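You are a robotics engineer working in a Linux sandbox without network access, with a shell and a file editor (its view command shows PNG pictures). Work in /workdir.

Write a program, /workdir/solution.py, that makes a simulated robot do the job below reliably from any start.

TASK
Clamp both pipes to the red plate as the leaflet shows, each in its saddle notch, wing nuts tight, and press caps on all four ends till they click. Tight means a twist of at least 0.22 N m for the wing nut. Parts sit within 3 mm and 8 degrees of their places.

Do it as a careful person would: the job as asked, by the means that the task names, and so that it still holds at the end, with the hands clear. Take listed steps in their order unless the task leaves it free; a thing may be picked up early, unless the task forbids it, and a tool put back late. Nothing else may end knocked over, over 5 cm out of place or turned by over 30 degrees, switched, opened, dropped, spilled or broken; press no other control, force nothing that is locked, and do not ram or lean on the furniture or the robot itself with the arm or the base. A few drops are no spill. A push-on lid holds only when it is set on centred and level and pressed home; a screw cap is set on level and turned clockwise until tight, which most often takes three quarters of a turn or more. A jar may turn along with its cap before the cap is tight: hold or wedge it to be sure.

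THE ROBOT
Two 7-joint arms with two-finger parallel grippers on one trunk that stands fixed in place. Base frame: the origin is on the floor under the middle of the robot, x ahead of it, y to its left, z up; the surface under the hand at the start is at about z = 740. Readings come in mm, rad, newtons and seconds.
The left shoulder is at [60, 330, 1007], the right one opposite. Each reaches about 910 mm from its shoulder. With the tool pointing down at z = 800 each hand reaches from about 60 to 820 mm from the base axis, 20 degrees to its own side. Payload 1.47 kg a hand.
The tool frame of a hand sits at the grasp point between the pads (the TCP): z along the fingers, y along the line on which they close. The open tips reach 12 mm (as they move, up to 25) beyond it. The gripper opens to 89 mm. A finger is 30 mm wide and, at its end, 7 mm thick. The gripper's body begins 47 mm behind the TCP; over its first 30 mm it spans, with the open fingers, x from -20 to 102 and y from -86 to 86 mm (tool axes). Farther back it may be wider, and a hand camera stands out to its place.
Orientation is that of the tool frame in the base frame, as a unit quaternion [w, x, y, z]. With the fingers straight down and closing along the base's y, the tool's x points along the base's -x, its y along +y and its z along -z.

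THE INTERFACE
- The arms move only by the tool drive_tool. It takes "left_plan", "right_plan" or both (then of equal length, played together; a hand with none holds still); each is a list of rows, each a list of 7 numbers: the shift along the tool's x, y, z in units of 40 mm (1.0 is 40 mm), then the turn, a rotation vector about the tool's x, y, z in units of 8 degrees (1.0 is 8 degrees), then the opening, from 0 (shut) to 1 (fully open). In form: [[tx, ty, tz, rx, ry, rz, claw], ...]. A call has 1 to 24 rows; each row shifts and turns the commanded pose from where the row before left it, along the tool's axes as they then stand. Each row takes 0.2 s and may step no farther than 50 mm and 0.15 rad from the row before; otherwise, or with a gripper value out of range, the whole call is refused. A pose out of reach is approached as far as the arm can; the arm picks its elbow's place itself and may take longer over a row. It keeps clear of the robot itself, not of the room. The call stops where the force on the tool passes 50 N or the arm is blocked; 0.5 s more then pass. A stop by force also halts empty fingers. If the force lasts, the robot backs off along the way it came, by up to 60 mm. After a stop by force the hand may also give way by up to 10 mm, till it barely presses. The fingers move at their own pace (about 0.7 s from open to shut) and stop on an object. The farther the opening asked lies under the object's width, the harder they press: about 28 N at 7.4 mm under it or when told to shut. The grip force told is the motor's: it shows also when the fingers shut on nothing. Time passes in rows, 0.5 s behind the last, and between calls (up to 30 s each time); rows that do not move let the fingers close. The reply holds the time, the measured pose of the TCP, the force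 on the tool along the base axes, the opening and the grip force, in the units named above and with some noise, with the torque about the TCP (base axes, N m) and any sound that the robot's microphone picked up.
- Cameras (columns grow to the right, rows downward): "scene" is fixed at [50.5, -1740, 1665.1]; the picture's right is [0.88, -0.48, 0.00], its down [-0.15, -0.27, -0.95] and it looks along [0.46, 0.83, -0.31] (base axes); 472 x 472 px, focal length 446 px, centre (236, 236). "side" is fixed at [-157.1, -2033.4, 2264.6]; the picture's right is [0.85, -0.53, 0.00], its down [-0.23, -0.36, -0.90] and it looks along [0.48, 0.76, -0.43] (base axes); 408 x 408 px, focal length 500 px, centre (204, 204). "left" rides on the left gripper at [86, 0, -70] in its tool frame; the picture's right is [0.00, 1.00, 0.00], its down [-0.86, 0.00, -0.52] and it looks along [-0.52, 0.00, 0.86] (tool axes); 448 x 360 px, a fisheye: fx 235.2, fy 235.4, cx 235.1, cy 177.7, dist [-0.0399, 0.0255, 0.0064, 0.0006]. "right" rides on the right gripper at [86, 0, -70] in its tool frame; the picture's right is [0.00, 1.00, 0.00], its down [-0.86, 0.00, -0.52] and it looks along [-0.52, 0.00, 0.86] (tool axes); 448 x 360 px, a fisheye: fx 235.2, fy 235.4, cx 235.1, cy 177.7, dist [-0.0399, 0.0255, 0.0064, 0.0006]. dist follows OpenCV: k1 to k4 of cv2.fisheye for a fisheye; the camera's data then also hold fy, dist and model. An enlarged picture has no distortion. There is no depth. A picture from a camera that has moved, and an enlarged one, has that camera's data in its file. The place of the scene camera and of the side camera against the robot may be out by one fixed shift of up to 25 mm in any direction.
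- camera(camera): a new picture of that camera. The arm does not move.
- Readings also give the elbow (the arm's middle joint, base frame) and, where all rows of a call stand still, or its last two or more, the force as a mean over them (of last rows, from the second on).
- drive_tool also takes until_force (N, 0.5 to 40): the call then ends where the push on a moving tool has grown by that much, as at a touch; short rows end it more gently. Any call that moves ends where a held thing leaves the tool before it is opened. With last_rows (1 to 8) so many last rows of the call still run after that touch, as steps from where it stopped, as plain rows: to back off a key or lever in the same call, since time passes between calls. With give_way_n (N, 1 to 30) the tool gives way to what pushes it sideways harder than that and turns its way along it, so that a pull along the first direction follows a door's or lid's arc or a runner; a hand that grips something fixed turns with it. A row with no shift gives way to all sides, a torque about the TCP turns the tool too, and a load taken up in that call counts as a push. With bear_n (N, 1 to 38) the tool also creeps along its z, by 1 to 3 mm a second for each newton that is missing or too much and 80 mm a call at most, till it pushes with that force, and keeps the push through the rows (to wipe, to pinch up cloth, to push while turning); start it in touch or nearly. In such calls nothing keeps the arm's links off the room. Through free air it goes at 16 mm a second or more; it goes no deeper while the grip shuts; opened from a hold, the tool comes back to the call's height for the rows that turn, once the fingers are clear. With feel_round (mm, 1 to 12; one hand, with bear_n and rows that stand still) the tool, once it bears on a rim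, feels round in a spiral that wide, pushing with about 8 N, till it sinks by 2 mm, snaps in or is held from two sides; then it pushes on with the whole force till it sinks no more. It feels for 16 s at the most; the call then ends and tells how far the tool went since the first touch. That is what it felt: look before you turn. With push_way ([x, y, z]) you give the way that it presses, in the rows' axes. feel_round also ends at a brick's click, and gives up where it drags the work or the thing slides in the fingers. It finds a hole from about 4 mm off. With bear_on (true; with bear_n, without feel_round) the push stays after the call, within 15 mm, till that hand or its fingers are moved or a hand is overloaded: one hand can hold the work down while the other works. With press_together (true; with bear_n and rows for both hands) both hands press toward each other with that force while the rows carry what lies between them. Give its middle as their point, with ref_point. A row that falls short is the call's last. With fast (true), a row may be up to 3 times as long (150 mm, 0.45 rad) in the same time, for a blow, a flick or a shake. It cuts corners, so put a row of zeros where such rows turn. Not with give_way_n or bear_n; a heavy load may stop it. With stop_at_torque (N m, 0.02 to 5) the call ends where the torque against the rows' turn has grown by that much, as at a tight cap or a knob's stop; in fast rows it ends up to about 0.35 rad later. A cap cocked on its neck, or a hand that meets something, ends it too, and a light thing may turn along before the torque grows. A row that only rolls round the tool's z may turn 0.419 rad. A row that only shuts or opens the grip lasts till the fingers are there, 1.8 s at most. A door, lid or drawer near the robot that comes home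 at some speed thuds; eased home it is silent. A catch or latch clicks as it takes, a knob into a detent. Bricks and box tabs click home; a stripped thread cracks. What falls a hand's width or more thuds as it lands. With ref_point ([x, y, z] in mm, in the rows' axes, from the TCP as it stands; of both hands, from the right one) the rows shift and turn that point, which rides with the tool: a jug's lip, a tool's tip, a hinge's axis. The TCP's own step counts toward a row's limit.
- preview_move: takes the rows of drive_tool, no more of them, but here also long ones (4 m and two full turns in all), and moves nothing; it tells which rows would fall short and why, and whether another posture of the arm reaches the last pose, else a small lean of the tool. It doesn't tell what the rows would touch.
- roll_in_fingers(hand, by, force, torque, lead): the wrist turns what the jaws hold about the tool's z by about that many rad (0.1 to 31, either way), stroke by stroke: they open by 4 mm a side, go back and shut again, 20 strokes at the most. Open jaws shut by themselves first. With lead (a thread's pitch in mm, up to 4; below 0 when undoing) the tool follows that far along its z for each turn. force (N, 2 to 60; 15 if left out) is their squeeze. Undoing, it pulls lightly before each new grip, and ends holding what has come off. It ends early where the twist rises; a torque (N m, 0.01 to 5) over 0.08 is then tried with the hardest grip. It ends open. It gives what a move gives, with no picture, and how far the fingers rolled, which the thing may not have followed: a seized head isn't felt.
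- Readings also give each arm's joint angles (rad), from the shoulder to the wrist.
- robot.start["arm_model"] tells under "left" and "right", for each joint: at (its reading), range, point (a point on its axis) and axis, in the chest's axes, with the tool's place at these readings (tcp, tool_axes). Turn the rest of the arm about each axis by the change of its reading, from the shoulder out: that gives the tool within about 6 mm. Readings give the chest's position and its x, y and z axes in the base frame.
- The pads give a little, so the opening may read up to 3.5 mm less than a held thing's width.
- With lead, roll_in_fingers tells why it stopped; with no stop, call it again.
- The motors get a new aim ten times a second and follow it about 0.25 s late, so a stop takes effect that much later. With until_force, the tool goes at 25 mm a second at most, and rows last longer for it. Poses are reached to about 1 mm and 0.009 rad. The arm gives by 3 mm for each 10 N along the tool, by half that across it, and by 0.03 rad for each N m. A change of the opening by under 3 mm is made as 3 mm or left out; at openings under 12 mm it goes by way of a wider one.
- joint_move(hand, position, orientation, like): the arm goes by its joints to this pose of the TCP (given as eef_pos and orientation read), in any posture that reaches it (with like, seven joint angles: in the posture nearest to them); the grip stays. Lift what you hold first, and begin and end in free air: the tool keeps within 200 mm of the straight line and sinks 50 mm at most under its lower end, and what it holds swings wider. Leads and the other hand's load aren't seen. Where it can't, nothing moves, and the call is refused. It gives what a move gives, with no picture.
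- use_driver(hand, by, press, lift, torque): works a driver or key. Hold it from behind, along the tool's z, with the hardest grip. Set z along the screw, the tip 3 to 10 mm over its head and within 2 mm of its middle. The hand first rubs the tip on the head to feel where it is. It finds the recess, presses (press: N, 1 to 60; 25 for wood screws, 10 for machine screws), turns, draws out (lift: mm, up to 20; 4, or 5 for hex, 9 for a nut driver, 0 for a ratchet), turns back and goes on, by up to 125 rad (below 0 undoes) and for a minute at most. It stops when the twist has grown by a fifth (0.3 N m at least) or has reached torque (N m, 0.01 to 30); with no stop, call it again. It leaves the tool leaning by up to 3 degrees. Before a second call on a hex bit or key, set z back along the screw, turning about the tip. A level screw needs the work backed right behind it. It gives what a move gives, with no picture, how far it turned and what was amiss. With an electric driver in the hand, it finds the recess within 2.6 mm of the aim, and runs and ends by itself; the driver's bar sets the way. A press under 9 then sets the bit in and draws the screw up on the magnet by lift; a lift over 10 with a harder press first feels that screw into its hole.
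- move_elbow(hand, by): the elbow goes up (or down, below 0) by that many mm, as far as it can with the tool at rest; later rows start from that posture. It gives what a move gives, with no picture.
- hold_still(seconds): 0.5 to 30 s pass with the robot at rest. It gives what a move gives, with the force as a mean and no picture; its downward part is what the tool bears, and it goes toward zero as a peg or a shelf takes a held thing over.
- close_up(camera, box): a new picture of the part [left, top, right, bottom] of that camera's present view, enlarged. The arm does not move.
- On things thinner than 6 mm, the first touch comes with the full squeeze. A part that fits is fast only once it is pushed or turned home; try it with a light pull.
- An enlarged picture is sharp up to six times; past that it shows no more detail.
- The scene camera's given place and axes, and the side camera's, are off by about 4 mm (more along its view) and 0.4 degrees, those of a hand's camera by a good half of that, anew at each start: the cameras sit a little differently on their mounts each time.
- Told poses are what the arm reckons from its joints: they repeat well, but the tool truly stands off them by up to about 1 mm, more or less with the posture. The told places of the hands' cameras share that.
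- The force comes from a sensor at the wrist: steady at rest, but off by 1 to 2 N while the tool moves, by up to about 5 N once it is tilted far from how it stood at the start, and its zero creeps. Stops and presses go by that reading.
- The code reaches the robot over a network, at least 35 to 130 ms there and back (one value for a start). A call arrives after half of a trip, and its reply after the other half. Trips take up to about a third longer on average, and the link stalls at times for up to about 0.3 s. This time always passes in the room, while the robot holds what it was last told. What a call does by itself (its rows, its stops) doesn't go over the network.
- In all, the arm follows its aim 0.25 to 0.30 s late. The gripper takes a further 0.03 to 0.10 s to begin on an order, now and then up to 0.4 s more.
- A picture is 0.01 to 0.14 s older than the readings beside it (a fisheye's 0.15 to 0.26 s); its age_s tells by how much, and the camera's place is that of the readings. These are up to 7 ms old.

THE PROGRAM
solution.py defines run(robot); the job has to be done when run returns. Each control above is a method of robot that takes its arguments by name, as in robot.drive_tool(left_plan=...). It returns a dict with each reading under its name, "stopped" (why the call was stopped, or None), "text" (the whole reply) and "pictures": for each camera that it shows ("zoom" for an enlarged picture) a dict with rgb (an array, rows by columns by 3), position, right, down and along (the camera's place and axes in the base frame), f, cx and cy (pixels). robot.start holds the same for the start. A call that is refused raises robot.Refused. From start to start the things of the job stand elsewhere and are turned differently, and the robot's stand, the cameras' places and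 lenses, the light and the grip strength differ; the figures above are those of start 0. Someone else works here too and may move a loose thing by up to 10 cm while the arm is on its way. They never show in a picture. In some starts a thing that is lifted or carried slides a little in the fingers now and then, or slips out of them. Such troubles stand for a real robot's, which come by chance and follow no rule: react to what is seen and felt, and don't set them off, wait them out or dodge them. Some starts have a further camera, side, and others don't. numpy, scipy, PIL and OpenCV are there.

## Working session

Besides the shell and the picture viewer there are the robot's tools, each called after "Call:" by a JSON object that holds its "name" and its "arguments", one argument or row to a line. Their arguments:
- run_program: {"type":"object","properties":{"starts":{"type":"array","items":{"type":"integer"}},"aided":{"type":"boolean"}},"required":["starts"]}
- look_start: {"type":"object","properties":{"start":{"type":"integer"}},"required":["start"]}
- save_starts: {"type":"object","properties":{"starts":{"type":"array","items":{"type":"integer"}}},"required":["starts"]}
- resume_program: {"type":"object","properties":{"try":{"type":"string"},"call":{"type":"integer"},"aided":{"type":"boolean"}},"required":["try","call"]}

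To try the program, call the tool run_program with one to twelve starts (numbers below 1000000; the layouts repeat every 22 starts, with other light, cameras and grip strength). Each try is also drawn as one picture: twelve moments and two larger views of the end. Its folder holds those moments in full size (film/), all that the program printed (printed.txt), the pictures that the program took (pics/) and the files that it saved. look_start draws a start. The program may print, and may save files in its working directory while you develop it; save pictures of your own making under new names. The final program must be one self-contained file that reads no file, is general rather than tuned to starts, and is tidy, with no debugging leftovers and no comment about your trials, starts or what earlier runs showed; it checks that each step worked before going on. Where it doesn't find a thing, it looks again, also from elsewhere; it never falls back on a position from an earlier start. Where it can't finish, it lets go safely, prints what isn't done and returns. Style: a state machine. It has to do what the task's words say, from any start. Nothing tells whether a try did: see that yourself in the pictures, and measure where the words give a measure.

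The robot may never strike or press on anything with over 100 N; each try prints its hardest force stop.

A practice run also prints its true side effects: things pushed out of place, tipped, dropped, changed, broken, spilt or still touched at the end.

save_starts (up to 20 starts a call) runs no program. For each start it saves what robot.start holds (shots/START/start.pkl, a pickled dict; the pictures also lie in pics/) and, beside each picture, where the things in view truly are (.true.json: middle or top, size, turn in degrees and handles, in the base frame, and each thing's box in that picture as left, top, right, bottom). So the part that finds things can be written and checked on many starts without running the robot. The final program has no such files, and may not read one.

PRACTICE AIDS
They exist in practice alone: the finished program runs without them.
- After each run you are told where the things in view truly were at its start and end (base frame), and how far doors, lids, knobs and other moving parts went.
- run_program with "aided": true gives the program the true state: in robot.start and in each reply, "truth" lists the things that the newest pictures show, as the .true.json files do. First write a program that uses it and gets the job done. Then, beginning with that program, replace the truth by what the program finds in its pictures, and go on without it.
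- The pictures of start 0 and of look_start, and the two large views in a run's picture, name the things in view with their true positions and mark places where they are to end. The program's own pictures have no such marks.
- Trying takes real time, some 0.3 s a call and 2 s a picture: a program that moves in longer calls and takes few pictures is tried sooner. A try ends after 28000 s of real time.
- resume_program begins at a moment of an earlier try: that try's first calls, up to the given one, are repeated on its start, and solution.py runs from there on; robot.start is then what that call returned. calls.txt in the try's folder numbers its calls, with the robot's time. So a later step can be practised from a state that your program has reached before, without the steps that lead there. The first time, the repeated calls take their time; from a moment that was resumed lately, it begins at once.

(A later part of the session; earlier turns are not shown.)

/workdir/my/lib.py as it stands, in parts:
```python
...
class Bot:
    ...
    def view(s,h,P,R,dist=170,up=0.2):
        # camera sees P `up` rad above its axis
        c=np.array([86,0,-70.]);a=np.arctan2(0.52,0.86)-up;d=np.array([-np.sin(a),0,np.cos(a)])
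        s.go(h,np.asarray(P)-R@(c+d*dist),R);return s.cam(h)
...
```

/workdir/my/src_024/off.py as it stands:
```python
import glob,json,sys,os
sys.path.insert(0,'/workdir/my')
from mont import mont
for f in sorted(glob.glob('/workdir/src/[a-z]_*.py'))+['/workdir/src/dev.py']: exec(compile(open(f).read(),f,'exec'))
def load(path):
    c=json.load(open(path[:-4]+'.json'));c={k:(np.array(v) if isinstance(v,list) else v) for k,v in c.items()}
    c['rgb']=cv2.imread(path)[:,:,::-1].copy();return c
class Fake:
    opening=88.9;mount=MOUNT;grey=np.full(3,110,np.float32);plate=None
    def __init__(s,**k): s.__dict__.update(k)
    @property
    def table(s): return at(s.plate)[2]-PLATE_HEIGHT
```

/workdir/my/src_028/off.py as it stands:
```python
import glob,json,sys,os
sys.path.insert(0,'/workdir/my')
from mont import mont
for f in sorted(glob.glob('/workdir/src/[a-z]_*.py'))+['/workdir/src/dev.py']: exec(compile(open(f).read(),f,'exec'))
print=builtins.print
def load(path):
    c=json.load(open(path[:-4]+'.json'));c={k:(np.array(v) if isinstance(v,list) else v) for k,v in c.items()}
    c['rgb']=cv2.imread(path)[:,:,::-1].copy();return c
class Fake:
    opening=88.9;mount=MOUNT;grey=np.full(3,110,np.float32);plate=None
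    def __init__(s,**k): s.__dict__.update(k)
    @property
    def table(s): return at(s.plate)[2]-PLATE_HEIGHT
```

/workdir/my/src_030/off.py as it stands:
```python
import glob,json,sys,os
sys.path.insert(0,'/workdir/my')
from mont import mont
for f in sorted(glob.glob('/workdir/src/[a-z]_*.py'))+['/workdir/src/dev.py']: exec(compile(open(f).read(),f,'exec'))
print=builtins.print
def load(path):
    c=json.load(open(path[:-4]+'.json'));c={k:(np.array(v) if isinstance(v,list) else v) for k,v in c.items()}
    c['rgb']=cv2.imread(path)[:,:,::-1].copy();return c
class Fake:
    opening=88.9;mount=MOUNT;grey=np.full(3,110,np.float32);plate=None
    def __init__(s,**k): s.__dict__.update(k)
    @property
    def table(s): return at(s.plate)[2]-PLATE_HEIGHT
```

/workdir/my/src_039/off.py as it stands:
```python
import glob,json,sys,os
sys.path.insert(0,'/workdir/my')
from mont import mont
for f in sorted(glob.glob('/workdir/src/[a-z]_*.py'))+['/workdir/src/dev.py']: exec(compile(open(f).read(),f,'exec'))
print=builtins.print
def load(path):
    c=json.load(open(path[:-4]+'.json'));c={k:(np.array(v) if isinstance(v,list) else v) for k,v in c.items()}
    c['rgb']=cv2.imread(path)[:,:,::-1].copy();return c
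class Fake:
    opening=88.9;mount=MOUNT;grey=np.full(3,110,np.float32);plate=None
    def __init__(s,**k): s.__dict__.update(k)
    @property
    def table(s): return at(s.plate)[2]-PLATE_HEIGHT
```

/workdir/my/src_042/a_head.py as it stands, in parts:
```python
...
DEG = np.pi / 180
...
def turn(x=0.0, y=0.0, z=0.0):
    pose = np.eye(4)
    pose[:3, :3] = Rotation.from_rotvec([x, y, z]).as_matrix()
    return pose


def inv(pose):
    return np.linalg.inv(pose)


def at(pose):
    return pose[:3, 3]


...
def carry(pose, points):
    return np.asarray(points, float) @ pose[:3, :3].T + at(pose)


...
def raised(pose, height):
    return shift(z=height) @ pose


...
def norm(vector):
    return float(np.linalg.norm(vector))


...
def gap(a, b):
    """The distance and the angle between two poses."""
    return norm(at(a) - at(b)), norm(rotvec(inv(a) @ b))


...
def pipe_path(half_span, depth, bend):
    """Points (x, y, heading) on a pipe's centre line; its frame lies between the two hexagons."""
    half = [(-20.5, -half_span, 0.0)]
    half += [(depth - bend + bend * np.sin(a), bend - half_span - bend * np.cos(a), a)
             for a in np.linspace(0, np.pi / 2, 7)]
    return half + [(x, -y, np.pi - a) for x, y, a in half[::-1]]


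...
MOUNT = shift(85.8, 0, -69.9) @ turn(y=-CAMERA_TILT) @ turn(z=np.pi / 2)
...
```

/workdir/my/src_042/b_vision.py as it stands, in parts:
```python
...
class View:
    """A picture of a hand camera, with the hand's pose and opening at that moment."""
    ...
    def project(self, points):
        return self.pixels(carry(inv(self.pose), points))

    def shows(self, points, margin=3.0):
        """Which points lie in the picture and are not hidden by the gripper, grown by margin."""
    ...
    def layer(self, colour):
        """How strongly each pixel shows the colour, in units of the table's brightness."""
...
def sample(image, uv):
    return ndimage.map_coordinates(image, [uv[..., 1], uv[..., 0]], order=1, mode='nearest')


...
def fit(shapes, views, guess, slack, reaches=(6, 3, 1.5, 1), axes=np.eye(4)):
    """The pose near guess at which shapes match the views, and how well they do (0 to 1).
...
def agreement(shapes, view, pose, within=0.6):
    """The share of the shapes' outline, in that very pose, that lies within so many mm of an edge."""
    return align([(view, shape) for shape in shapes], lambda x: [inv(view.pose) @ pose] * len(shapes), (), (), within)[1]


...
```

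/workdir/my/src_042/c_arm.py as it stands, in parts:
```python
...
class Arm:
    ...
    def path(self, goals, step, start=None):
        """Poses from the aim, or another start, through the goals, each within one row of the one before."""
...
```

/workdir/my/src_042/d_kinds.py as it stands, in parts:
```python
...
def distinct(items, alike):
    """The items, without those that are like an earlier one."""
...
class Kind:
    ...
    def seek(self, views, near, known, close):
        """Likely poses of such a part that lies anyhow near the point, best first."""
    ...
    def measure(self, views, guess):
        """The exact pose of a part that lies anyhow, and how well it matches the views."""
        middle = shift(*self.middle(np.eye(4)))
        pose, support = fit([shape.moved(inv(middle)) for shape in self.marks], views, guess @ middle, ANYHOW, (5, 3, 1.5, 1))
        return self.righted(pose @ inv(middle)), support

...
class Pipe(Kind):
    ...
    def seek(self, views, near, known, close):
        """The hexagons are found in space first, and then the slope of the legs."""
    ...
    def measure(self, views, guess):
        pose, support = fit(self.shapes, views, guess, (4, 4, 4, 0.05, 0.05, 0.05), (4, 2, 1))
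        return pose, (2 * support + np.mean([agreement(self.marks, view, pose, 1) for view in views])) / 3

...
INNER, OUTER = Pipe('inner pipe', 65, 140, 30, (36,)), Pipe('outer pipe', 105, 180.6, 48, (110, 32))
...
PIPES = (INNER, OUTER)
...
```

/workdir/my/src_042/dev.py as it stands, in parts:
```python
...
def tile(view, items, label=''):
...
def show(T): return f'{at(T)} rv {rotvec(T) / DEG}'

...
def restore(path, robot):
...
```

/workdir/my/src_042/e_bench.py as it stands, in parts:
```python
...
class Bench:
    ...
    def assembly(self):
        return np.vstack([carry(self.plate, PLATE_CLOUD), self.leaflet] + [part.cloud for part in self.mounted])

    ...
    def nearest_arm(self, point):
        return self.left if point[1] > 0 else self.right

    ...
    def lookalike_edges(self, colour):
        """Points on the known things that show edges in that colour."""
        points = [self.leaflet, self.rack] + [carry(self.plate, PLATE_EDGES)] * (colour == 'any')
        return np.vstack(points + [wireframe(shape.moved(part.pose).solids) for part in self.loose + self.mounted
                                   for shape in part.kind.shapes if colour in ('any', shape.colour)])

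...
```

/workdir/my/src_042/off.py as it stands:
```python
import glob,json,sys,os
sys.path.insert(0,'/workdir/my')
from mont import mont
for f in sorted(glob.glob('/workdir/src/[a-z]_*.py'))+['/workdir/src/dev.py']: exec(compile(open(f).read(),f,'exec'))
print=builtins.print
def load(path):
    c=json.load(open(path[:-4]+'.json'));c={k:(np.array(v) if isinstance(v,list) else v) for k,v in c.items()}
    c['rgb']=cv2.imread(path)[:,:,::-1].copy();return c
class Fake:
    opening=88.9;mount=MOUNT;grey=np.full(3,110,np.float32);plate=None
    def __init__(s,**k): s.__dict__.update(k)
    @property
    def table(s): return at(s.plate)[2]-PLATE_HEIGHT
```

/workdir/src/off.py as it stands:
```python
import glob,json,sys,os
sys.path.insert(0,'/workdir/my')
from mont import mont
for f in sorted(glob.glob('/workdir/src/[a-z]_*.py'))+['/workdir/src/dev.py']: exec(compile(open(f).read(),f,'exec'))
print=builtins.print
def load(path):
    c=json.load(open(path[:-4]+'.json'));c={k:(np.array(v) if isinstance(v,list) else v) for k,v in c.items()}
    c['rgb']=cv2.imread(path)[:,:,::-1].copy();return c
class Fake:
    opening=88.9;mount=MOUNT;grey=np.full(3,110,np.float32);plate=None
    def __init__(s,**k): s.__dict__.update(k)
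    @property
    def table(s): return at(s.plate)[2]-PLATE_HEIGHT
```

```bash
cd /workdir/src; cat > t10.py <<'EOF'
exec(open('off.py').read())
import re
def pictures(run):
    calls=[int(l.split()[0]) for l in open(f'/workdir/runs/{run}/calls.txt') if 'close_up' in l or 'camera' in l]
    pics=sorted(p for p in glob.glob(f'/workdir/runs/{run}/pics/*.png') if not os.path.basename(p).startswith('000'))
    pics.sort(key=lambda p:int(os.path.basename(p).split('_')[0]))
    return dict(zip(calls,pics))
def triples(run):
    """(call, job, arm, views) for each circle in a pipe search"""
    P=pictures(run); out=[]
    pk=sorted(glob.glob(f'/workdir/runs/{run}/job*.pkl')); nums=[int(p[-8:-4]) for p in pk]
    for p,n,m in zip(pk,nums,nums[1:]+[99999]):
        job,st=restore(p,None)
        if st!='search' or job.sought not in PIPES: continue
        tr=job.traces[job.sought]; near=np.r_[tr[-1][:2],job.bench.table+30]; arm=job.bench.nearest_arm(near)
        zs=[c for c in sorted(P) if n<c<=m]
        zz=[]
        for c in zs:
            if 'zoom' in P[c]: zz.append(c)
            elif zz: break
        for k in range(0,len(zz)-2,3):
            out.append((zz[k],job,arm,near,[View(load(P[c]),arm) for c in zz[k:k+3]]))
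    return out
if __name__=='__main__' and len(sys.argv)>1:
    for run in sys.argv[1:]:
        for c,job,arm,near,views in triples(run): print(run,c,job.sought.name,arm.name,[round(v.focal[0]) for v in views],[at(v.pose).round() for v in views])
EOF
python3 t10.py 041_start210 041_start211 041_start213 041_start214 041_start215 041_start217 041_start218 041_start219 | cut -c1-170
```

```text
041_start210 200 outer pipe left [310, 310, 310] [array([ 474.,  353., 1130.]), array([ 675.,   46., 1129.]), array([ 313.,   -6., 1130.])]
041_start210 210 outer pipe left [440, 440, 440] [array([ 348.,   21., 1069.]), array([ 632.,   61., 1067.]), array([ 476.,  302., 1067.])]
041_start210 251 outer pipe left [310, 300, 310] [array([ 303.,  -39., 1131.]), array([ 658.,  -10., 1129.]), array([ 495.,  307., 1130.])]
041_start210 260 outer pipe left [440, 440, 440] [array([ 475.,  301., 1069.]), array([ 632.,   61., 1069.]), array([ 347.,   21., 1069.])]
041_start210 310 outer pipe left [310, 310, 310] [array([ 469.,  348., 1129.]), array([ 664.,   38., 1128.]), array([ 300.,   -7., 1130.])]
041_start210 319 outer pipe left [440, 440, 440] [array([ 346.,   20., 1072.]), array([ 632.,   60., 1071.]), array([ 476.,  301., 1072.])]
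041_start210 359 outer pipe right [308, 296, 308] [array([ 303.,   34., 1131.]), array([ 655.,   11., 1128.]), array([ 496., -304., 1129.])]
041_start210 401 outer pipe left [310, 310, 310] [array([ 475.,  353., 1130.]), array([ 677.,   47., 1129.]), array([ 313.,   -6., 1130.])]
041_start210 410 outer pipe left [440, 440, 440] [array([ 347.,   20., 1071.]), array([ 632.,   60., 1072.]), array([ 476.,  302., 1071.])]
041_start210 457 outer pipe left [310, 310, 310] [array([ 303.,   -9., 1130.]), array([ 665.,   39., 1130.]), array([ 469.,  349., 1129.])]
041_start210 466 outer pipe left [440, 440, 440] [array([ 475.,  302., 1072.]), array([ 633.,   62., 1071.]), array([ 347.,   21., 1072.])]
041_start211 211 inner pipe right [406, 347, 406] [array([ 490., -132., 1127.]), array([ 743., -324., 1126.]), array([ 495., -523., 1126.])]
041_start211 220 inner pipe right [436, 436, 436] [array([ 539., -437.,  955.]), array([ 710., -325.,  955.]), array([ 537., -217.,  956.])]
041_start213 240 inner pipe right [446, 446, 446] [array([382.,  17., 985.]), array([595.,  19., 985.]), array([ 506., -175.,  985.])]
041_start213 249 inner pipe right [411, 386, 411] [array([ 503., -313., 1130.]), array([ 662.,    1., 1130.]), array([ 312.,   36., 1130.])]
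041_start213 301 inner pipe left [407, 407, 407] [array([ 301.,   -7., 1129.]), array([ 666.,   36., 1127.]), array([ 473.,  350., 1128.])]
041_start213 311 inner pipe left [440, 440, 440] [array([488., 249., 961.]), array([597.,  70., 961.]), array([389.,  46., 961.])]
041_start213 372 inner pipe right [446, 446, 446] [array([384.,  17., 987.]), array([595.,  18., 987.]), array([ 508., -175.,  987.])]
041_start213 410 inner pipe right [446, 446, 446] [array([384.,  17., 986.]), array([595.,  18., 986.]), array([ 508., -175.,  986.])]
041_start214 258 outer pipe right [439, 439, 439] [array([ 309.,  -41., 1064.]), array([ 593.,  -78., 1064.]), array([ 440., -319., 1064.])]
041_start215 292 outer pipe left [308, 248, 308] [array([ 543.,  315., 1128.]), array([ 675.,   33., 1128.]), array([ 370.,  -34., 1128.])]
041_start215 301 outer pipe left [437, 437, 437] [array([ 411.,   -5., 1068.]), array([ 693.,   26., 1067.]), array([ 545.,  268., 1068.])]
041_start215 341 outer pipe right [314, 239, 314] [array([ 338.,  102., 1130.]), array([ 627.,   57., 1130.]), array([ 560., -227., 1131.])]
041_start215 350 outer pipe right [445, 320, 445] [array([ 589.,  -65., 1070.]), array([ 595.,  145., 1070.]), array([ 383.,  168., 1070.])]
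041_start217 279 inner pipe right [409, 409, 409] [array([ 469., -329., 1130.]), array([ 646.,   -6., 1129.]), array([ 278.,   16., 1129.])]
041_start217 288 inner pipe right [443, 443, 443] [array([329., -83., 963.]), array([ 537., -111.,  963.]), array([ 423., -286.,  964.])]
041_start217 354 inner pipe left [445, 445, 445] [array([329., -50., 989.]), array([532., -83., 989.]), array([475., 117., 989.])]
041_start217 370 inner pipe left [445, 445, 445] [array([327., -51., 989.]), array([531., -83., 989.]), array([475., 117., 989.])]
041_start217 387 inner pipe left [445, 445, 445] [array([329., -50., 990.]), array([531., -83., 988.]), array([477., 117., 987.])]
041_start217 406 inner pipe left [445, 445, 445] [array([327., -50., 989.]), array([530., -82., 989.]), array([475., 117., 989.])]
041_start217 423 inner pipe left [445, 445, 445] [array([327., -49., 989.]), array([530., -83., 989.]), array([475., 117., 989.])]
041_start218 264 outer pipe left [311, 264, 311] [array([ 360.,  -35., 1131.]), array([ 678.,   34., 1130.]), array([ 528.,  322., 1132.])]
041_start218 274 outer pipe left [444, 444, 444] [array([ 528.,  278., 1068.]), array([ 683.,   36., 1067.]), array([ 397.,   -2., 1068.])]
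041_start218 322 outer pipe left [311, 282, 311] [array([ 513.,  325., 1133.]), array([ 678.,   27., 1132.]), array([ 342.,  -29., 1132.])]
041_start218 331 outer pipe left [444, 444, 444] [array([ 398.,   -2., 1069.]), array([ 682.,   35., 1069.]), array([ 528.,  277., 1069.])]
041_start218 377 outer pipe left [311, 271, 311] [array([ 351.,  -33., 1132.]), array([ 676.,   32., 1133.]), array([ 521.,  323., 1132.])]
041_start218 386 outer pipe left [444, 444, 444] [array([ 528.,  277., 1069.]), array([ 683.,   36., 1069.]), array([ 397.,   -2., 1069.])]
041_start218 437 outer pipe left [311, 271, 311] [array([ 351.,  -33., 1134.]), array([ 674.,   29., 1133.]), array([ 520.,  322., 1132.])]
041_start218 446 outer pipe left [444, 444, 444] [array([ 529.,  277., 1069.]), array([ 682.,   35., 1069.]), array([ 398.,   -2., 1069.])]
041_start219 258 outer pipe left [313, 237, 313] [array([ 575.,  246., 1133.]), array([ 645.,  -32., 1133.]), array([ 365.,  -90., 1133.])]
041_start219 267 outer pipe left [445, 410, 445] [array([ 403.,  -62., 1061.]), array([ 670.,  -49., 1061.]), array([ 568.,  200., 1061.])]
```

```bash
cd /workdir/src; cat > t11.py <<'EOF'
exec(open('t10.py').read().split("if __name__")[0])
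import pickle as pk
from multiprocessing import Pool
CASES=[('041_start210',210),('041_start210',319),('041_start211',220),('041_start213',311),('041_start213',372),('041_start214',258),('041_start215',301),('041_start215',350),('041_start217',288),('041_start217',354),('041_start218',274),('041_start218',386),('041_start219',267)]
def one(case):
    run,call=case
    c,job,arm,near,views=[t for t in triples(run) if t[0]==call][0]
    kind=job.sought; known=job.bench.lookalike_edges('yellow')
    mid=np.mean([carry(v.pose,(0,0,1)) for v in views],axis=0)
    eye=at(views[1].pose); d=carry(views[1].tool@MOUNT,(0,0,np.clip(2.3*(kind.radius+25),215,420)))
    QUIET[0]=True
    poses=list(itertools.islice(distinct(kind.seek(views,d,known,True),lambda a,b:gap(a,b)[0]<8 and gap(a,b)[1]<25*DEG),4))
    t0=time.time()
    fits=sorted([kind.measure(views,p) for p in poses],key=lambda e:-e[1])
    pose=fits[0][0]
    ims=[]
    for v in views:
        TILES.clear(); tile(v,[(s,inv(v.pose)@pose) for s in kind.shapes],f'{run[-3:]} {call} {fits[0][1]:.2f}'); ims.append(cv2.resize(TILES[0],(448,448)))
    return f'{run} {call} {kind.name} '+' '.join(f'{s:.2f}' for _,s in fits)+f' | {show(pose)} hex '+' '.join(f'{agreement(kind.marks,v,pose,1):.2f}' for v in views)+' steel '+' '.join(f'{agreement(kind.shapes[1:],v,pose,1):.2f}' for v in views)+f' {time.time()-t0:.1f}s',np.hstack(ims)
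if __name__=='__main__':
    with Pool(8) as p: R=p.map(one,CASES)
    for t,_ in R: print(t)
    sel=[int(a) for a in sys.argv[1:]] or [0,6,8,10]
    cv2.imwrite('/workdir/my/a.png',np.vstack([R[i][1] for i in sel]))
EOF
nproc; time python3 t11.py
```

```text
2
    seek 6 0.53 0.44 0.43
    seek 7 0.47 0.45 0.41
    seek 7 0.61 0.56 0.44
    seek 5 0.47 0.45 0.44
    seek 5 0.51 0.48 0.45
    seek 6 0.62 0.55 0.40
    seek 6 0.54 0.47 0.47
    seek 6 0.55 0.51 0.38
    seek 7 0.53 0.49 0.49
    seek 6 0.52 0.50 0.47
    seek 8 0.54 0.49 0.47
041_start210 210 outer pipe 0.41 0.40 0.24 | [475.89 131.68 784.58] rv [ -11.56  -20.62 -177.35] hex 0.85 0.68 0.97 steel 0.14 0.12 0.04 1.4s
041_start210 319 outer pipe 0.42 0.38 0.24 0.23 | [477.74 130.98 787.16] rv [-14.05   4.79   1.3 ] hex 0.23 0.65 0.20 steel 0.35 0.60 0.50 1.7s
041_start211 220 inner pipe 0.40 0.34 0.28 | [ 590.4  -327.01  754.86] rv [-1.41  1.22 -2.06] hex 0.54 0.53 0.15 steel 0.60 0.63 0.38 1.4s
041_start213 311 inner pipe 0.55 0.42 0.35 0.22 | [484.59 122.77 754.06] rv [ -3.68 -10.1  -48.02] hex 0.66 0.93 0.87 steel 0.49 0.26 0.21 1.8s
041_start213 372 inner pipe 0.50 0.31 0.29 0.28 | [488.31 -50.17 791.65] rv [ 3.02 -0.27  0.05] hex 0.71 0.92 0.86 steel 0.38 0.30 0.32 1.7s
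041_start214 258 outer pipe 0.52 0.35 0.32 0.29 | [ 440.14 -149.92  784.89] rv [ 0.3  -2.35  0.27] hex 0.47 0.90 0.79 steel 0.35 0.43 0.54 1.7s
041_start215 301 outer pipe 0.43 0.39 0.33 0.30 | [540.67 101.63 782.83] rv [  6.66  11.58 178.07] hex 0.87 0.71 0.95 steel 0.17 0.10 0.09 1.7s
041_start215 350 outer pipe 0.48 0.39 0.21 | [540.77 101.26 780.46] rv [-7.19  7.87 -1.69] hex 0.51 0.76 0.56 steel 0.54 0.18 0.45 1.4s
041_start217 288 inner pipe 0.53 0.22 0.17 0.17 | [ 425.1  -160.51  755.36] rv [ 1.64 -9.39 46.01] hex 0.90 0.96 0.69 steel 0.17 0.39 0.30 0.6s
041_start217 354 inner pipe 0.56 0.39 0.30 0.26 | [438.82  -0.04 791.  ] rv [-2.82  1.97 -0.83] hex 0.71 0.93 0.88 steel 0.27 0.40 0.33 0.9s
041_start218 274 outer pipe 0.37 0.31 0.29 | [529.23 106.27 781.83] rv [-14.51   2.43  -4.2 ] hex 0.26 0.33 0.42 steel 0.40 0.55 0.25 0.9s
041_start218 386 outer pipe 0.42 0.39 0.31 0.25 | [528.76 106.77 781.65] rv [-14.6    2.51  -4.44] hex 0.39 0.46 0.39 steel 0.47 0.56 0.30 0.9s
041_start219 267 outer pipe 0.45 0.29 0.26 | [548.6   30.26 770.71] rv [-9.43 -7.57  0.03] hex 0.62 0.59 0.64 steel 0.32 0.39 0.44 0.8s
real	0m10.596s
user	0m19.937s
sys	0m0.710s
```

View /workdir/my/a.png

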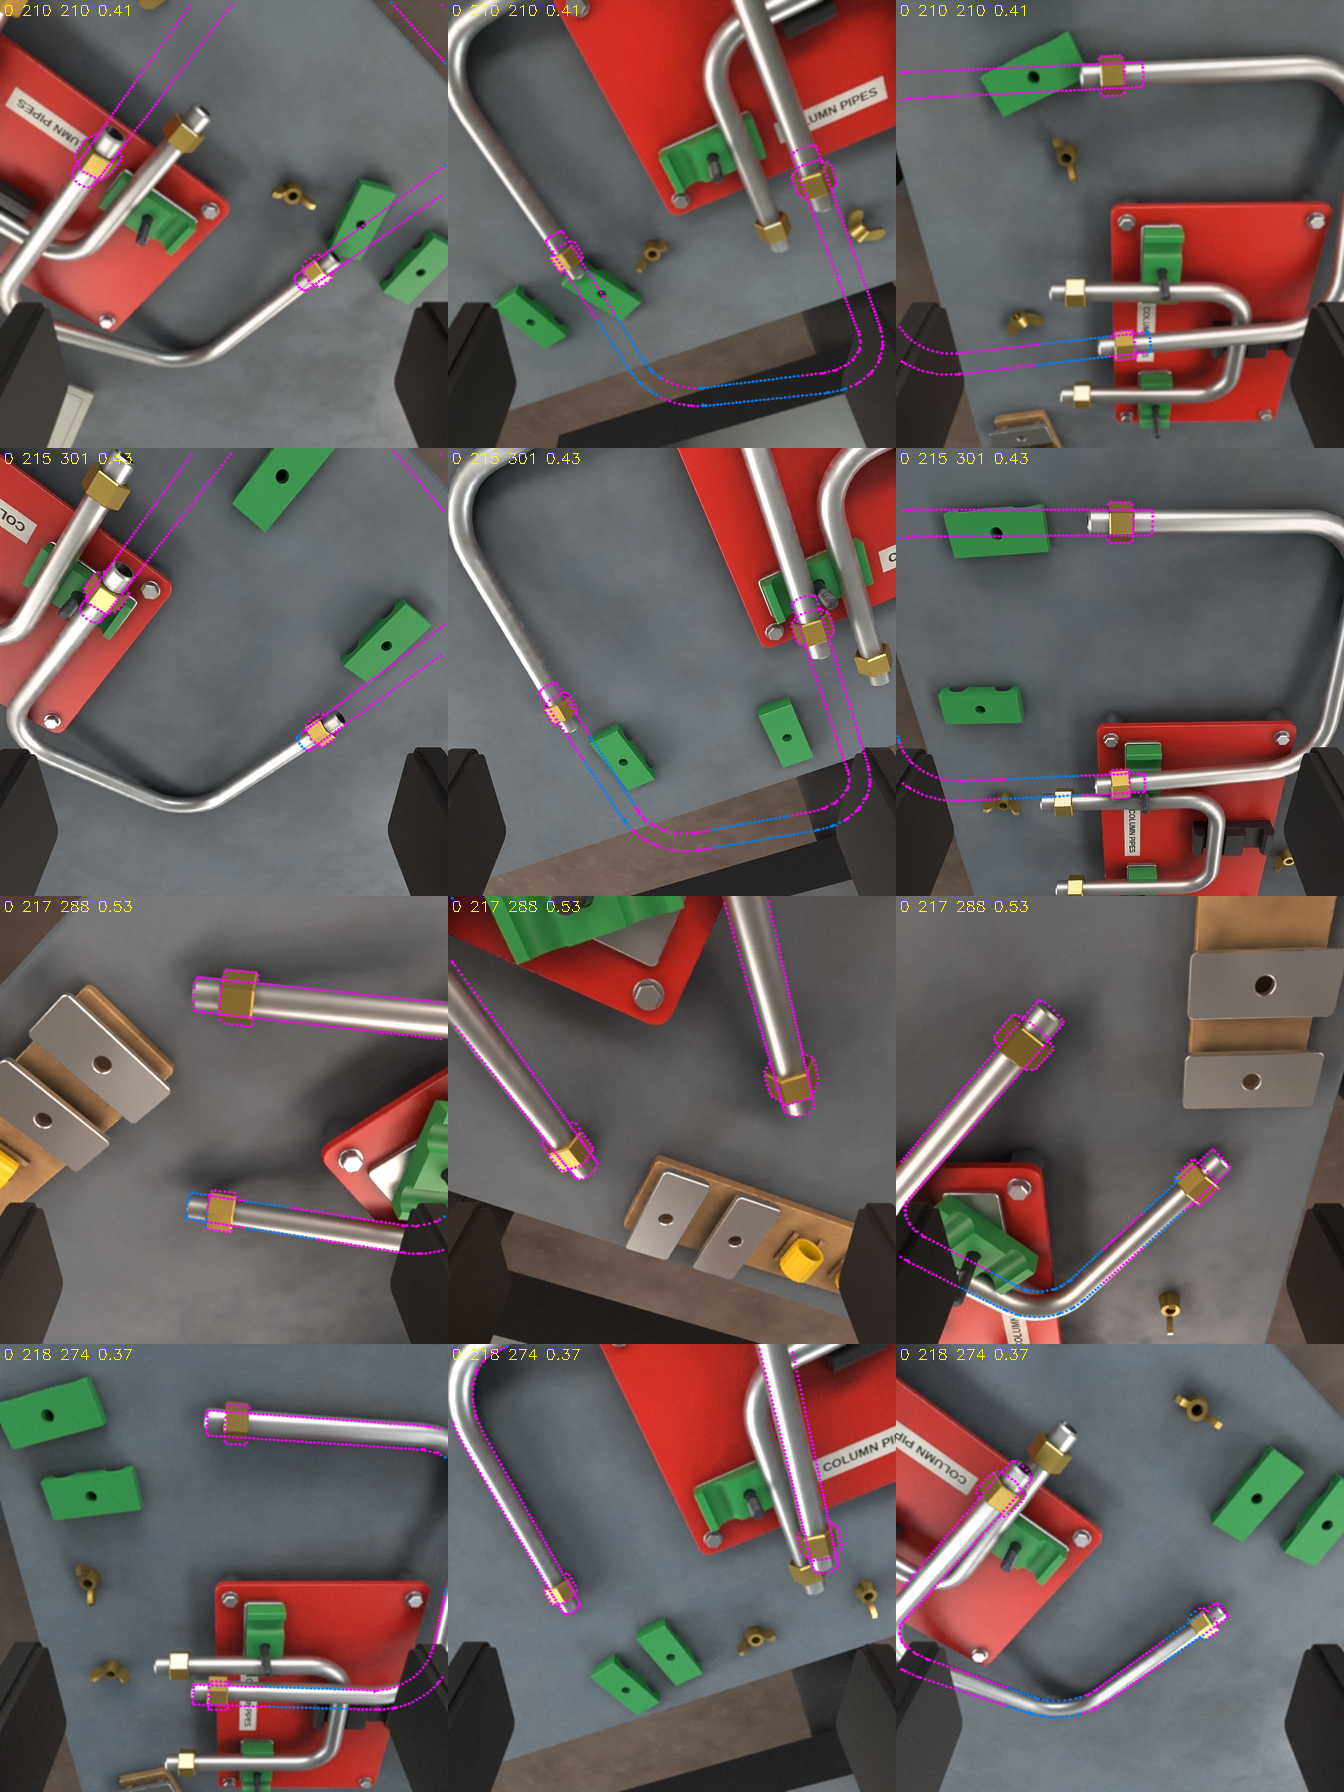

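```bash
cd /workdir/src; cat > t12.py <<'EOF'
exec(open('t10.py').read().split("if __name__")[0])
from multiprocessing import Pool
CASES=[('041_start210',210),('041_start210',319),('041_start211',220),('041_start213',311),('041_start213',372),('041_start214',258),('041_start215',301),('041_start215',350),('041_start217',288),('041_start217',354),('041_start218',274),('041_start218',386),('041_start219',267)]
dev_note=lambda *a:None
def gleam(self, view, pose):
    """The share of the tube that shows brighter than what lies on both sides of it."""
    line = carry(pose, self.line)
    across = np.cross(np.gradient(line, axis=0), line - at(view.pose))
    points = line[:, None] + np.linspace(-13, 13, 14)[:, None] * (across / np.linalg.norm(across, axis=1)[:, None])[:, None]
    shade = np.log(sample(view.layer('steel'), view.project(points.reshape(-1, 3))) + 0.05).reshape(len(line), -1)
    seen = view.shows(points.reshape(-1, 3)).reshape(len(line), -1).all(axis=1)
    rise = shade[:, 4:-4].mean(axis=1) - np.maximum(shade[:, :2].mean(axis=1), shade[:, -2:].mean(axis=1))
    return np.clip(rise / 0.25, -1, 1)[seen].sum() / max(seen.sum(), 15)
def one(case):
    run,call=case
    c,job,arm,near,views=[t for t in triples(run) if t[0]==call][0]
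    kind=job.sought; known=job.bench.lookalike_edges('yellow')
    path=np.array(pipe_path(*{INNER:(65,140,30),OUTER:(105,180.6,48)}[kind]))*(1,1,0)
    s=np.r_[0,np.cumsum(np.linalg.norm(np.diff(path,axis=0),axis=1))]
    kind.line=np.array([np.interp(np.arange(35,s[-1]-35,8),s,path[:,k]) for k in range(3)]).T
    d=carry(views[1].tool@MOUNT,(0,0,np.clip(2.3*(kind.radius+25),215,420)))
    QUIET[0]=True
    poses=list(itertools.islice(distinct(kind.seek(views,d,known,True),lambda a,b:gap(a,b)[0]<8 and gap(a,b)[1]<25*DEG),4))
    t0=time.time(); out=[]; best=(-1,None)
    for p in poses:
        pose,sup=fit(kind.marks,views,p,(5,5,5,0.05,0.05,0.05),(6,3,1.5,1))
        sl=np.arange(-10,10.1,1)
        a=np.array([np.mean([agreement(kind.shapes[1:],v,pose@turn(y=x*DEG),2) for v in views]) for x in sl])
        g=np.array([np.mean([gleam(kind,v,pose@turn(y=x*DEG)) for v in views]) for x in sl])
        out.append(f'   hex {sup:.2f} edge {a.max():.2f}@{sl[a.argmax()]:.0f} gleam {g.max():.2f}@{sl[g.argmax()]:.0f} {show(pose)}')
        if g.max()>best[0]: best=(g.max(),pose@turn(y=sl[g.argmax()]*DEG))
    pose=best[1]
    ims=[]
    for v in views:
        TILES.clear(); tile(v,[(s,inv(v.pose)@pose) for s in kind.shapes],f'{run[-3:]} {call} {best[0]:.2f}'); ims.append(cv2.resize(TILES[0],(448,448)))
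    return f'{run} {call} {kind.name}\n'+'\n'.join(out),np.hstack(ims)
if __name__=='__main__':
    with Pool(2) as p: R=p.map(one,CASES)
    for t,_ in R: print(t)
    sel=[int(a) for a in sys.argv[1:]] or [0,6,8,10]
    cv2.imwrite('/workdir/my/a.png',np.vstack([R[i][1] for i in sel]))
EOF
time python3 t12.py
```

```text
041_start210 210 outer pipe
   hex 0.77 edge 0.48@0 gleam 0.83@-2 [476.03 131.85 784.76] rv [-13.34   4.97   1.27]
   hex 0.61 edge 0.31@9 gleam 0.70@8 [478.02 132.18 785.45] rv [-12.45 -11.55   2.49]
   hex 0.82 edge 0.18@-2 gleam -0.12@-8 [475.95 131.78 784.65] rv [ -10.03  -20.55 -177.31]
041_start210 319 outer pipe
   hex 0.80 edge 0.53@2 gleam 0.91@1 [476.14 131.91 784.43] rv [-13.17   2.45   1.47]
   hex 0.63 edge 0.33@10 gleam 0.49@10 [477.81 132.24 785.21] rv [-12.48 -11.37   2.63]
   hex 0.83 edge 0.16@-1 gleam -0.16@-2 [476.3  131.85 784.34] rv [  -8.06  -20.44 -177.34]
   hex 0.76 edge 0.15@7 gleam -0.17@6 [475.39 131.94 784.89] rv [ -21.11  -20.2  -177.11]
041_start211 220 inner pipe
   hex 0.70 edge 0.45@-1 gleam 1.00@-1 [ 588.63 -325.7   751.61] rv [-0.01 -0.8  -2.09]
   hex 0.63 edge 0.36@8 gleam 0.93@10 [ 590.   -325.74  752.38] rv [ -0.16 -13.21  -2.15]
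   hex 0.79 edge 0.15@-8 gleam -0.11@-1 [ 588.5  -325.7   751.56] rv [  1.48  -0.1  177.89]
041_start213 311 inner pipe
   hex 0.80 edge 0.39@3 gleam 0.81@-3 [484.54 122.81 754.32] rv [ -3.57 -10.59 -48.04]
   hex 0.74 edge 0.37@9 gleam 0.81@6 [484.94 122.39 754.68] rv [ -6.12 -15.88 -47.72]
   hex 0.76 edge 0.16@3 gleam -0.05@-10 [484.27 123.11 754.17] rv [ -6.36   1.54 131.76]
   hex 0.47 edge 0.15@5 gleam -0.08@-10 [483.09 124.42 754.13] rv [ 10.3   -5.46 131.22]
041_start213 372 inner pipe
   hex 0.80 edge 0.46@0 gleam 0.88@-1 [488.11 -50.   791.73] rv [2.77 0.75 0.26]
   hex 0.43 edge 0.33@6 gleam 0.44@2 [490.73 -50.04 793.4 ] rv [  3.16 -18.4   -0.19]
   hex 0.49 edge 0.16@-6 gleam -0.01@-7 [486.1  -50.12 792.77] rv [ 37.88  -3.07 175.89]
   hex 0.80 edge 0.16@-8 gleam -0.01@-8 [488.18 -50.   791.67] rv [  -0.9     4.37 -179.72]
041_start214 258 outer pipe
   hex 0.79 edge 0.52@1 gleam 0.82@0 [ 439.9  -149.53  784.68] rv [ 0.01 -3.66  0.4 ]
   hex 0.73 edge 0.51@7 gleam 0.80@5 [ 440.34 -149.43  784.5 ] rv [ 0.06 -9.49  0.47]
   hex 0.84 edge 0.18@-10 gleam -0.07@-1 [ 439.42 -149.53  784.89] rv [  -5.53   -0.09 -179.4 ]
   hex 0.79 edge 0.17@5 gleam -0.08@-9 [ 440.13 -149.5   784.89] rv [   5.43    0.02 -179.41]
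041_start215 301 outer pipe
   hex 0.82 edge 0.49@0 gleam 1.00@3 [540.76 101.52 782.97] rv [-7.49  5.25 -1.49]
   hex 0.82 edge 0.47@5 gleam 0.99@7 [540.91 101.47 783.  ] rv [-7.44  0.81 -1.22]
   hex 0.60 edge 0.20@-10 gleam -0.09@1 [538.77 101.7  784.18] rv [ 31.82  11.2  174.29]
   hex 0.86 edge 0.20@3 gleam -0.09@-8 [540.58 101.52 782.94] rv [ 11.12  11.53 177.66]
041_start215 350 outer pipe
   hex 0.75 edge 0.49@3 gleam 1.00@1 [539.94 101.53 780.58] rv [-7.32  5.15 -1.56]
   hex 0.82 edge 0.18@-6 gleam -0.28@-7 [540.03 101.53 780.39] rv [ 15.77  11.37 177.17]
   hex 0.76 edge 0.46@7 gleam 1.00@5 [540.41 101.55 780.59] rv [-7.35  1.59 -1.31]
041_start217 288 inner pipe
   hex 0.81 edge 0.39@2 gleam 0.77@1 [ 424.92 -160.57  755.64] rv [  2.1  -10.43  46.3 ]
   hex 0.75 edge 0.16@-9 gleam -0.12@-10 [ 424.8  -160.68  755.47] rv [   5.39   -0.4  -133.59]
   hex 0.26 edge 0.12@-9 gleam -0.30@-10 [ 413.38 -235.48  768.18] rv [ 32.76  -8.72 111.98]
   hex 0.30 edge 0.10@8 gleam -0.02@10 [ 413.25 -235.22  766.89] rv [-18.01 -14.11 -61.5 ]
041_start217 354 inner pipe
   hex 0.82 edge 0.50@-3 gleam 0.97@-1 [438.84  -0.02 791.01] rv [-2.94  1.42 -0.76]
   hex 0.44 edge 0.31@9 gleam 0.39@10 [441.84   0.03 793.15] rv [ -2.98 -21.25  -0.49]
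   hex 0.82 edge 0.14@-10 gleam 0.03@5 [438.78  -0.04 791.  ] rv [  7.96   4.27 178.85]
   hex 0.79 edge 0.14@-7 gleam 0.04@2 [438.77  -0.04 790.96] rv [  2.62   4.47 179.14]
041_start218 274 outer pipe
   hex 0.72 edge 0.42@0 gleam 0.69@-3 [528.33 107.4  778.61] rv [-13.8    1.82  -4.1 ]
   hex 0.61 edge 0.30@9 gleam 0.51@10 [529.6  107.41 778.78] rv [-13.97 -14.    -2.5 ]
   hex 0.76 edge 0.16@-9 gleam -0.14@-10 [528.04 107.38 778.59] rv [  8.92  20.68 174.05]
041_start218 386 outer pipe
   hex 0.77 edge 0.51@0 gleam 0.83@-1 [528.33 107.5  778.55] rv [-13.79   2.59  -4.2 ]
   hex 0.74 edge 0.50@9 gleam 0.84@8 [528.86 107.57 778.52] rv [-13.94  -6.21  -3.12]
   hex 0.76 edge 0.17@-3 gleam -0.19@-10 [528.18 107.49 778.62] rv [  3.57  21.09 174.52]
   hex 0.60 edge 0.15@9 gleam -0.02@-10 [526.74 107.73 779.21] rv [ 24.16  19.36 171.87]
041_start219 267 outer pipe
   hex 0.80 edge 0.49@-1 gleam 0.80@-2 [547.41  30.49 770.74] rv [-9.29 -6.31  0.61]
   hex 0.64 edge 0.16@-10 gleam -0.16@-10 [546.29  30.52 770.28] rv [ 10.43  14.34 178.74]
   hex 0.79 edge 0.14@-10 gleam -0.17@6 [546.75  30.46 770.93] rv [   1.77  -15.01 -179.25]
real	0m16.945s
user	0m31.662s
sys	0m0.268s
```

View /workdir/my/a.png

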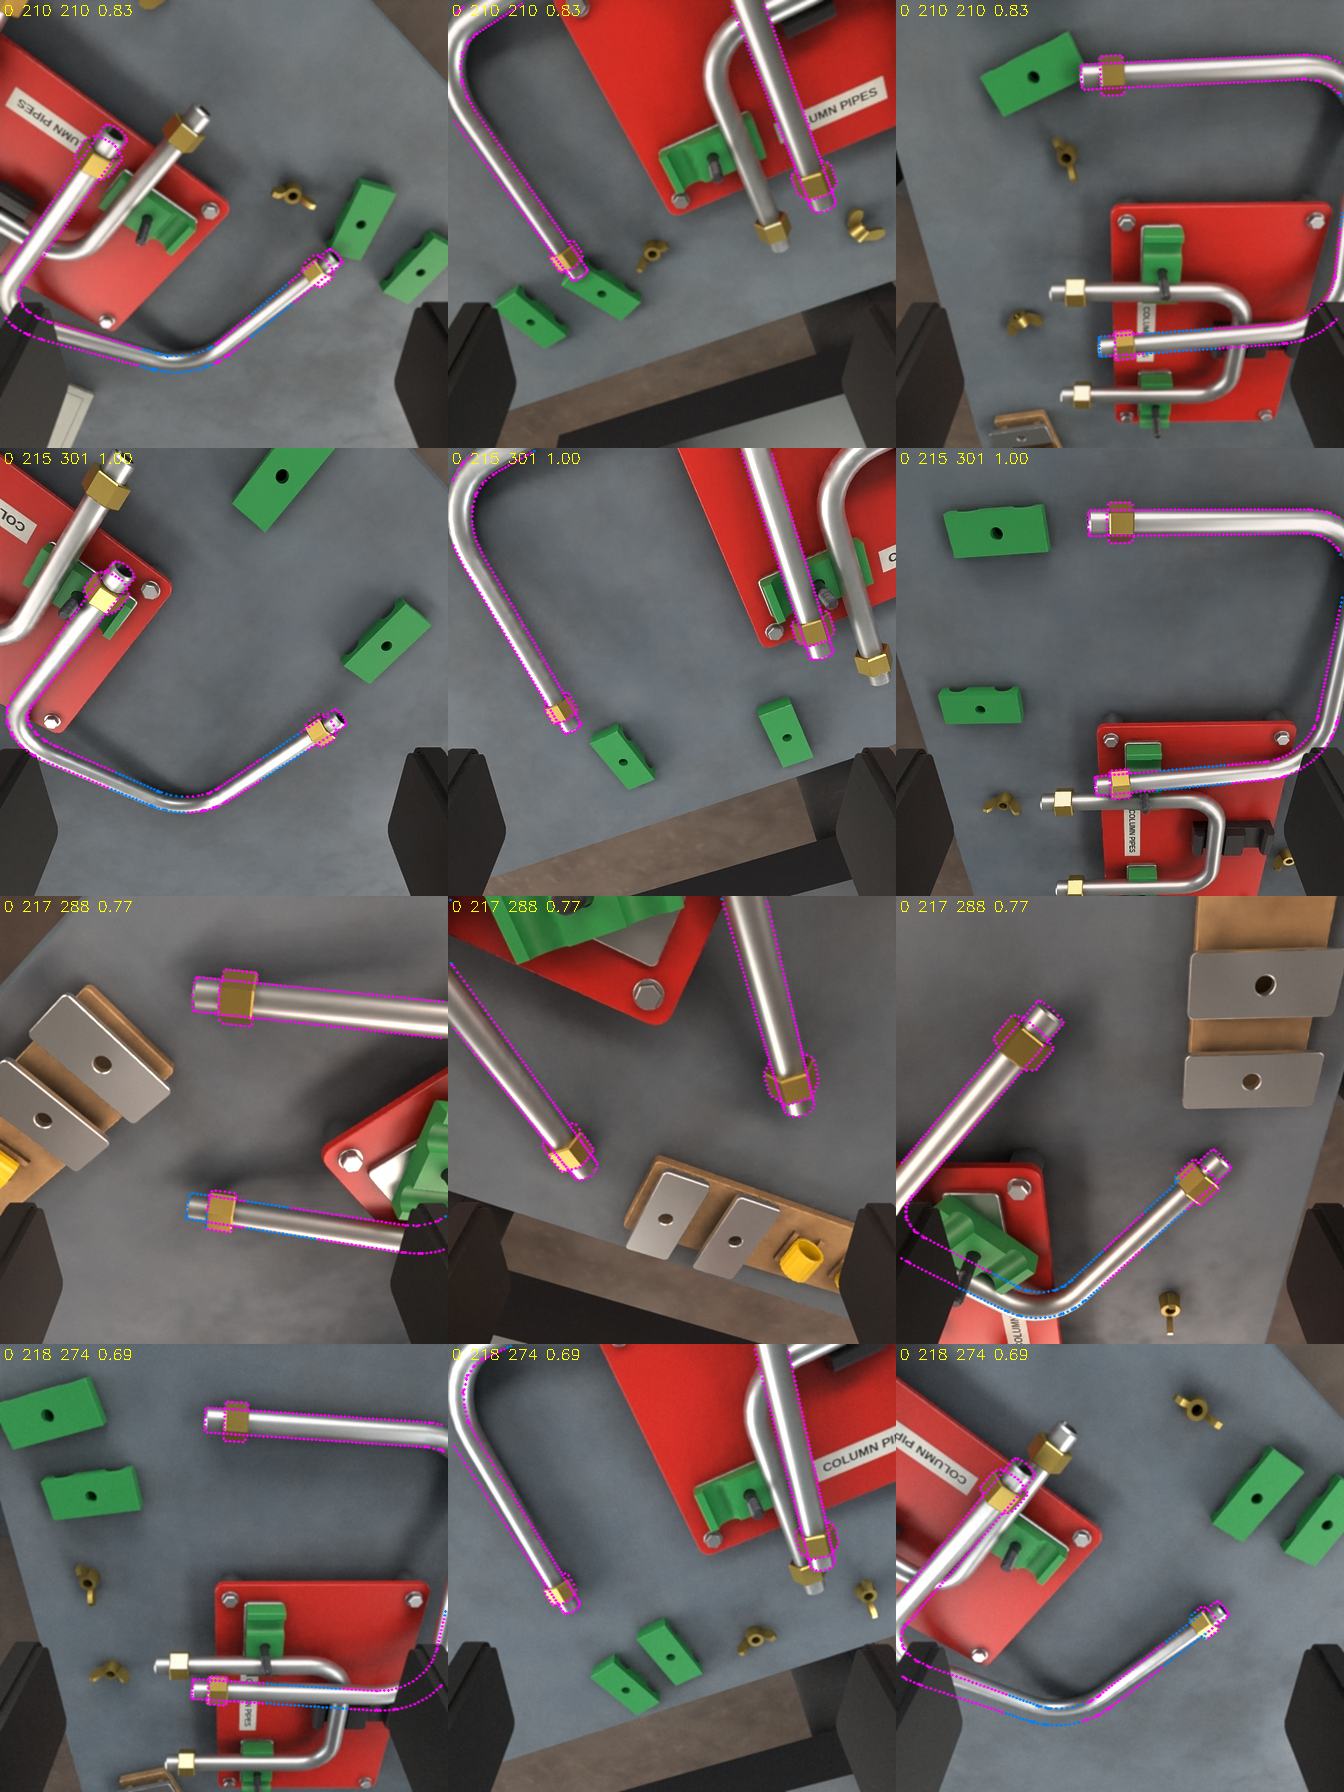

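```bash
cd /workdir/src; cat > t13.py <<'EOF'
exec(open('t12.py').read().split("def one")[0])
def gl(self, view, pose, up, w):
    line = carry(raised(pose, up), self.line)
    across = np.cross(np.gradient(line, axis=0), line - at(view.pose))
    points = line[:, None] + np.linspace(-13, 13, 14)[:, None] * (across / np.linalg.norm(across, axis=1)[:, None])[:, None]
    shade = np.log(sample(view.layer('steel'), view.project(points.reshape(-1, 3))) + 0.05).reshape(len(line), -1)
    seen = view.shows(points.reshape(-1, 3)).reshape(len(line), -1).all(axis=1)
    rise = shade[:, 7-w:7+w].mean(axis=1) - np.maximum(shade[:, :2].mean(axis=1), shade[:, -2:].mean(axis=1))
    return np.tanh(rise / 0.6)[seen].sum() / max(seen.sum(), 15)
def one(case):
    run,call=case
    c,job,arm,near,views=[t for t in triples(run) if t[0]==call][0]
    kind=job.sought; known=job.bench.lookalike_edges('yellow')
    path=np.array(pipe_path(*{INNER:(65,140,30),OUTER:(105,180.6,48)}[kind]))*(1,1,0)
    s=np.r_[0,np.cumsum(np.linalg.norm(np.diff(path,axis=0),axis=1))]
    kind.line=np.array([np.interp(np.arange(35,s[-1]-35,8),s,path[:,k]) for k in range(3)]).T
    d=carry(views[1].tool@MOUNT,(0,0,np.clip(2.3*(kind.radius+25),215,420)))
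    QUIET[0]=True
    p=kind.seek(views,d,known,True)[0]
    pose,sup=fit(kind.marks,views,p,(5,5,5,0.05,0.05,0.05),(6,3,1.5,1))
    sl=np.arange(-10,10.1,0.5); out=[]
    slope=lambda q:-np.arcsin(q[2,0])/DEG
    for up,w in ((0,3),(3,3),(5,3),(3,2),(5,2),(3,4)):
        g=np.array([np.mean([gl(kind,v,pose@turn(y=x*DEG),up,w) for v in views]) for x in sl])
        out.append(f'{slope(pose@turn(y=sl[g.argmax()]*DEG)):5.1f}/{g.max():.2f}')
    tree=cKDTree(np.r_[job.bench.assembly()])
    def room(q):
        c=carry(q,kind.line[kind.line[:,0]>60]); return min(tree.query(c)[0].min(),c[:,2].min()-job.bench.table)-8
    rest=[x for x in sl if room(pose@turn(y=x*DEG))>0.3]
    hp,_=fit(kind.marks,views,pose,(5,5,5,0.2,0.2,0.2),(2,1,1))
    return f'{run[-3:]} {call} {kind.name[:5]} '+' '.join(out)+f' rest {slope(pose@turn(y=max(rest)*DEG)) if rest else 99:.1f} hex {slope(hp):.1f}'
if __name__=='__main__':
    with Pool(2) as p: R=p.map(one,CASES)
    for t in R: print(t)
EOF
time python3 t13.py
```

```text
210 210 outer   3.1/0.66   4.1/0.65   4.6/0.63   3.6/0.66   4.6/0.65   4.1/0.59 rest 4.6 hex 4.7
210 319 outer   3.6/0.70   4.5/0.69   5.5/0.68   4.1/0.71   4.5/0.70   4.5/0.62 rest 4.5 hex 3.3
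211 220 inner  -1.3/0.75   0.7/0.76   2.2/0.76   0.2/0.77   1.2/0.77   1.2/0.66 rest 1.7 hex -0.6
213 311 inner -13.3/0.65 -10.8/0.64  -9.3/0.64  -8.8/0.63  -9.3/0.63  -8.8/0.57 rest -15.8 hex -12.0
213 372 inner  -0.3/0.72   0.7/0.71   4.2/0.71   0.7/0.73   4.7/0.73   0.7/0.64 rest 0.2 hex 0.8
214 258 outer  -3.7/0.67  -1.7/0.65   0.3/0.64  -2.7/0.66  -0.2/0.64  -2.2/0.61 rest -2.7 hex -5.3
215 301 outer   7.1/0.82   8.1/0.82   8.6/0.82   8.1/0.83   8.6/0.83   8.6/0.74 rest 7.6 hex 4.2
215 350 outer   6.5/0.83   7.5/0.84   8.0/0.84   7.0/0.85   7.5/0.86   7.0/0.77 rest 7.0 hex 4.6
217 288 inner -11.6/0.58  -8.1/0.58  -7.1/0.57  -9.1/0.55  -7.1/0.55  -8.1/0.51 rest -15.1 hex -10.4
217 354 inner  -0.1/0.80   1.4/0.80   1.9/0.79   0.9/0.81   1.9/0.82   0.9/0.73 rest 0.9 hex 1.3
218 274 outer  -1.6/0.51   0.3/0.51   0.8/0.50   0.3/0.54   0.8/0.53  -0.6/0.41 rest 1.8 hex 1.2
218 386 outer   0.6/0.59   1.6/0.60   2.5/0.58   1.1/0.62   2.1/0.61   1.6/0.49 rest 2.1 hex 2.0
219 267 outer  -7.7/0.57  -5.7/0.57  -4.8/0.56  -5.7/0.57  -4.8/0.56  -5.7/0.51 rest -6.2 hex -6.8
real	0m12.761s
user	0m23.838s
sys	0m0.280s
```

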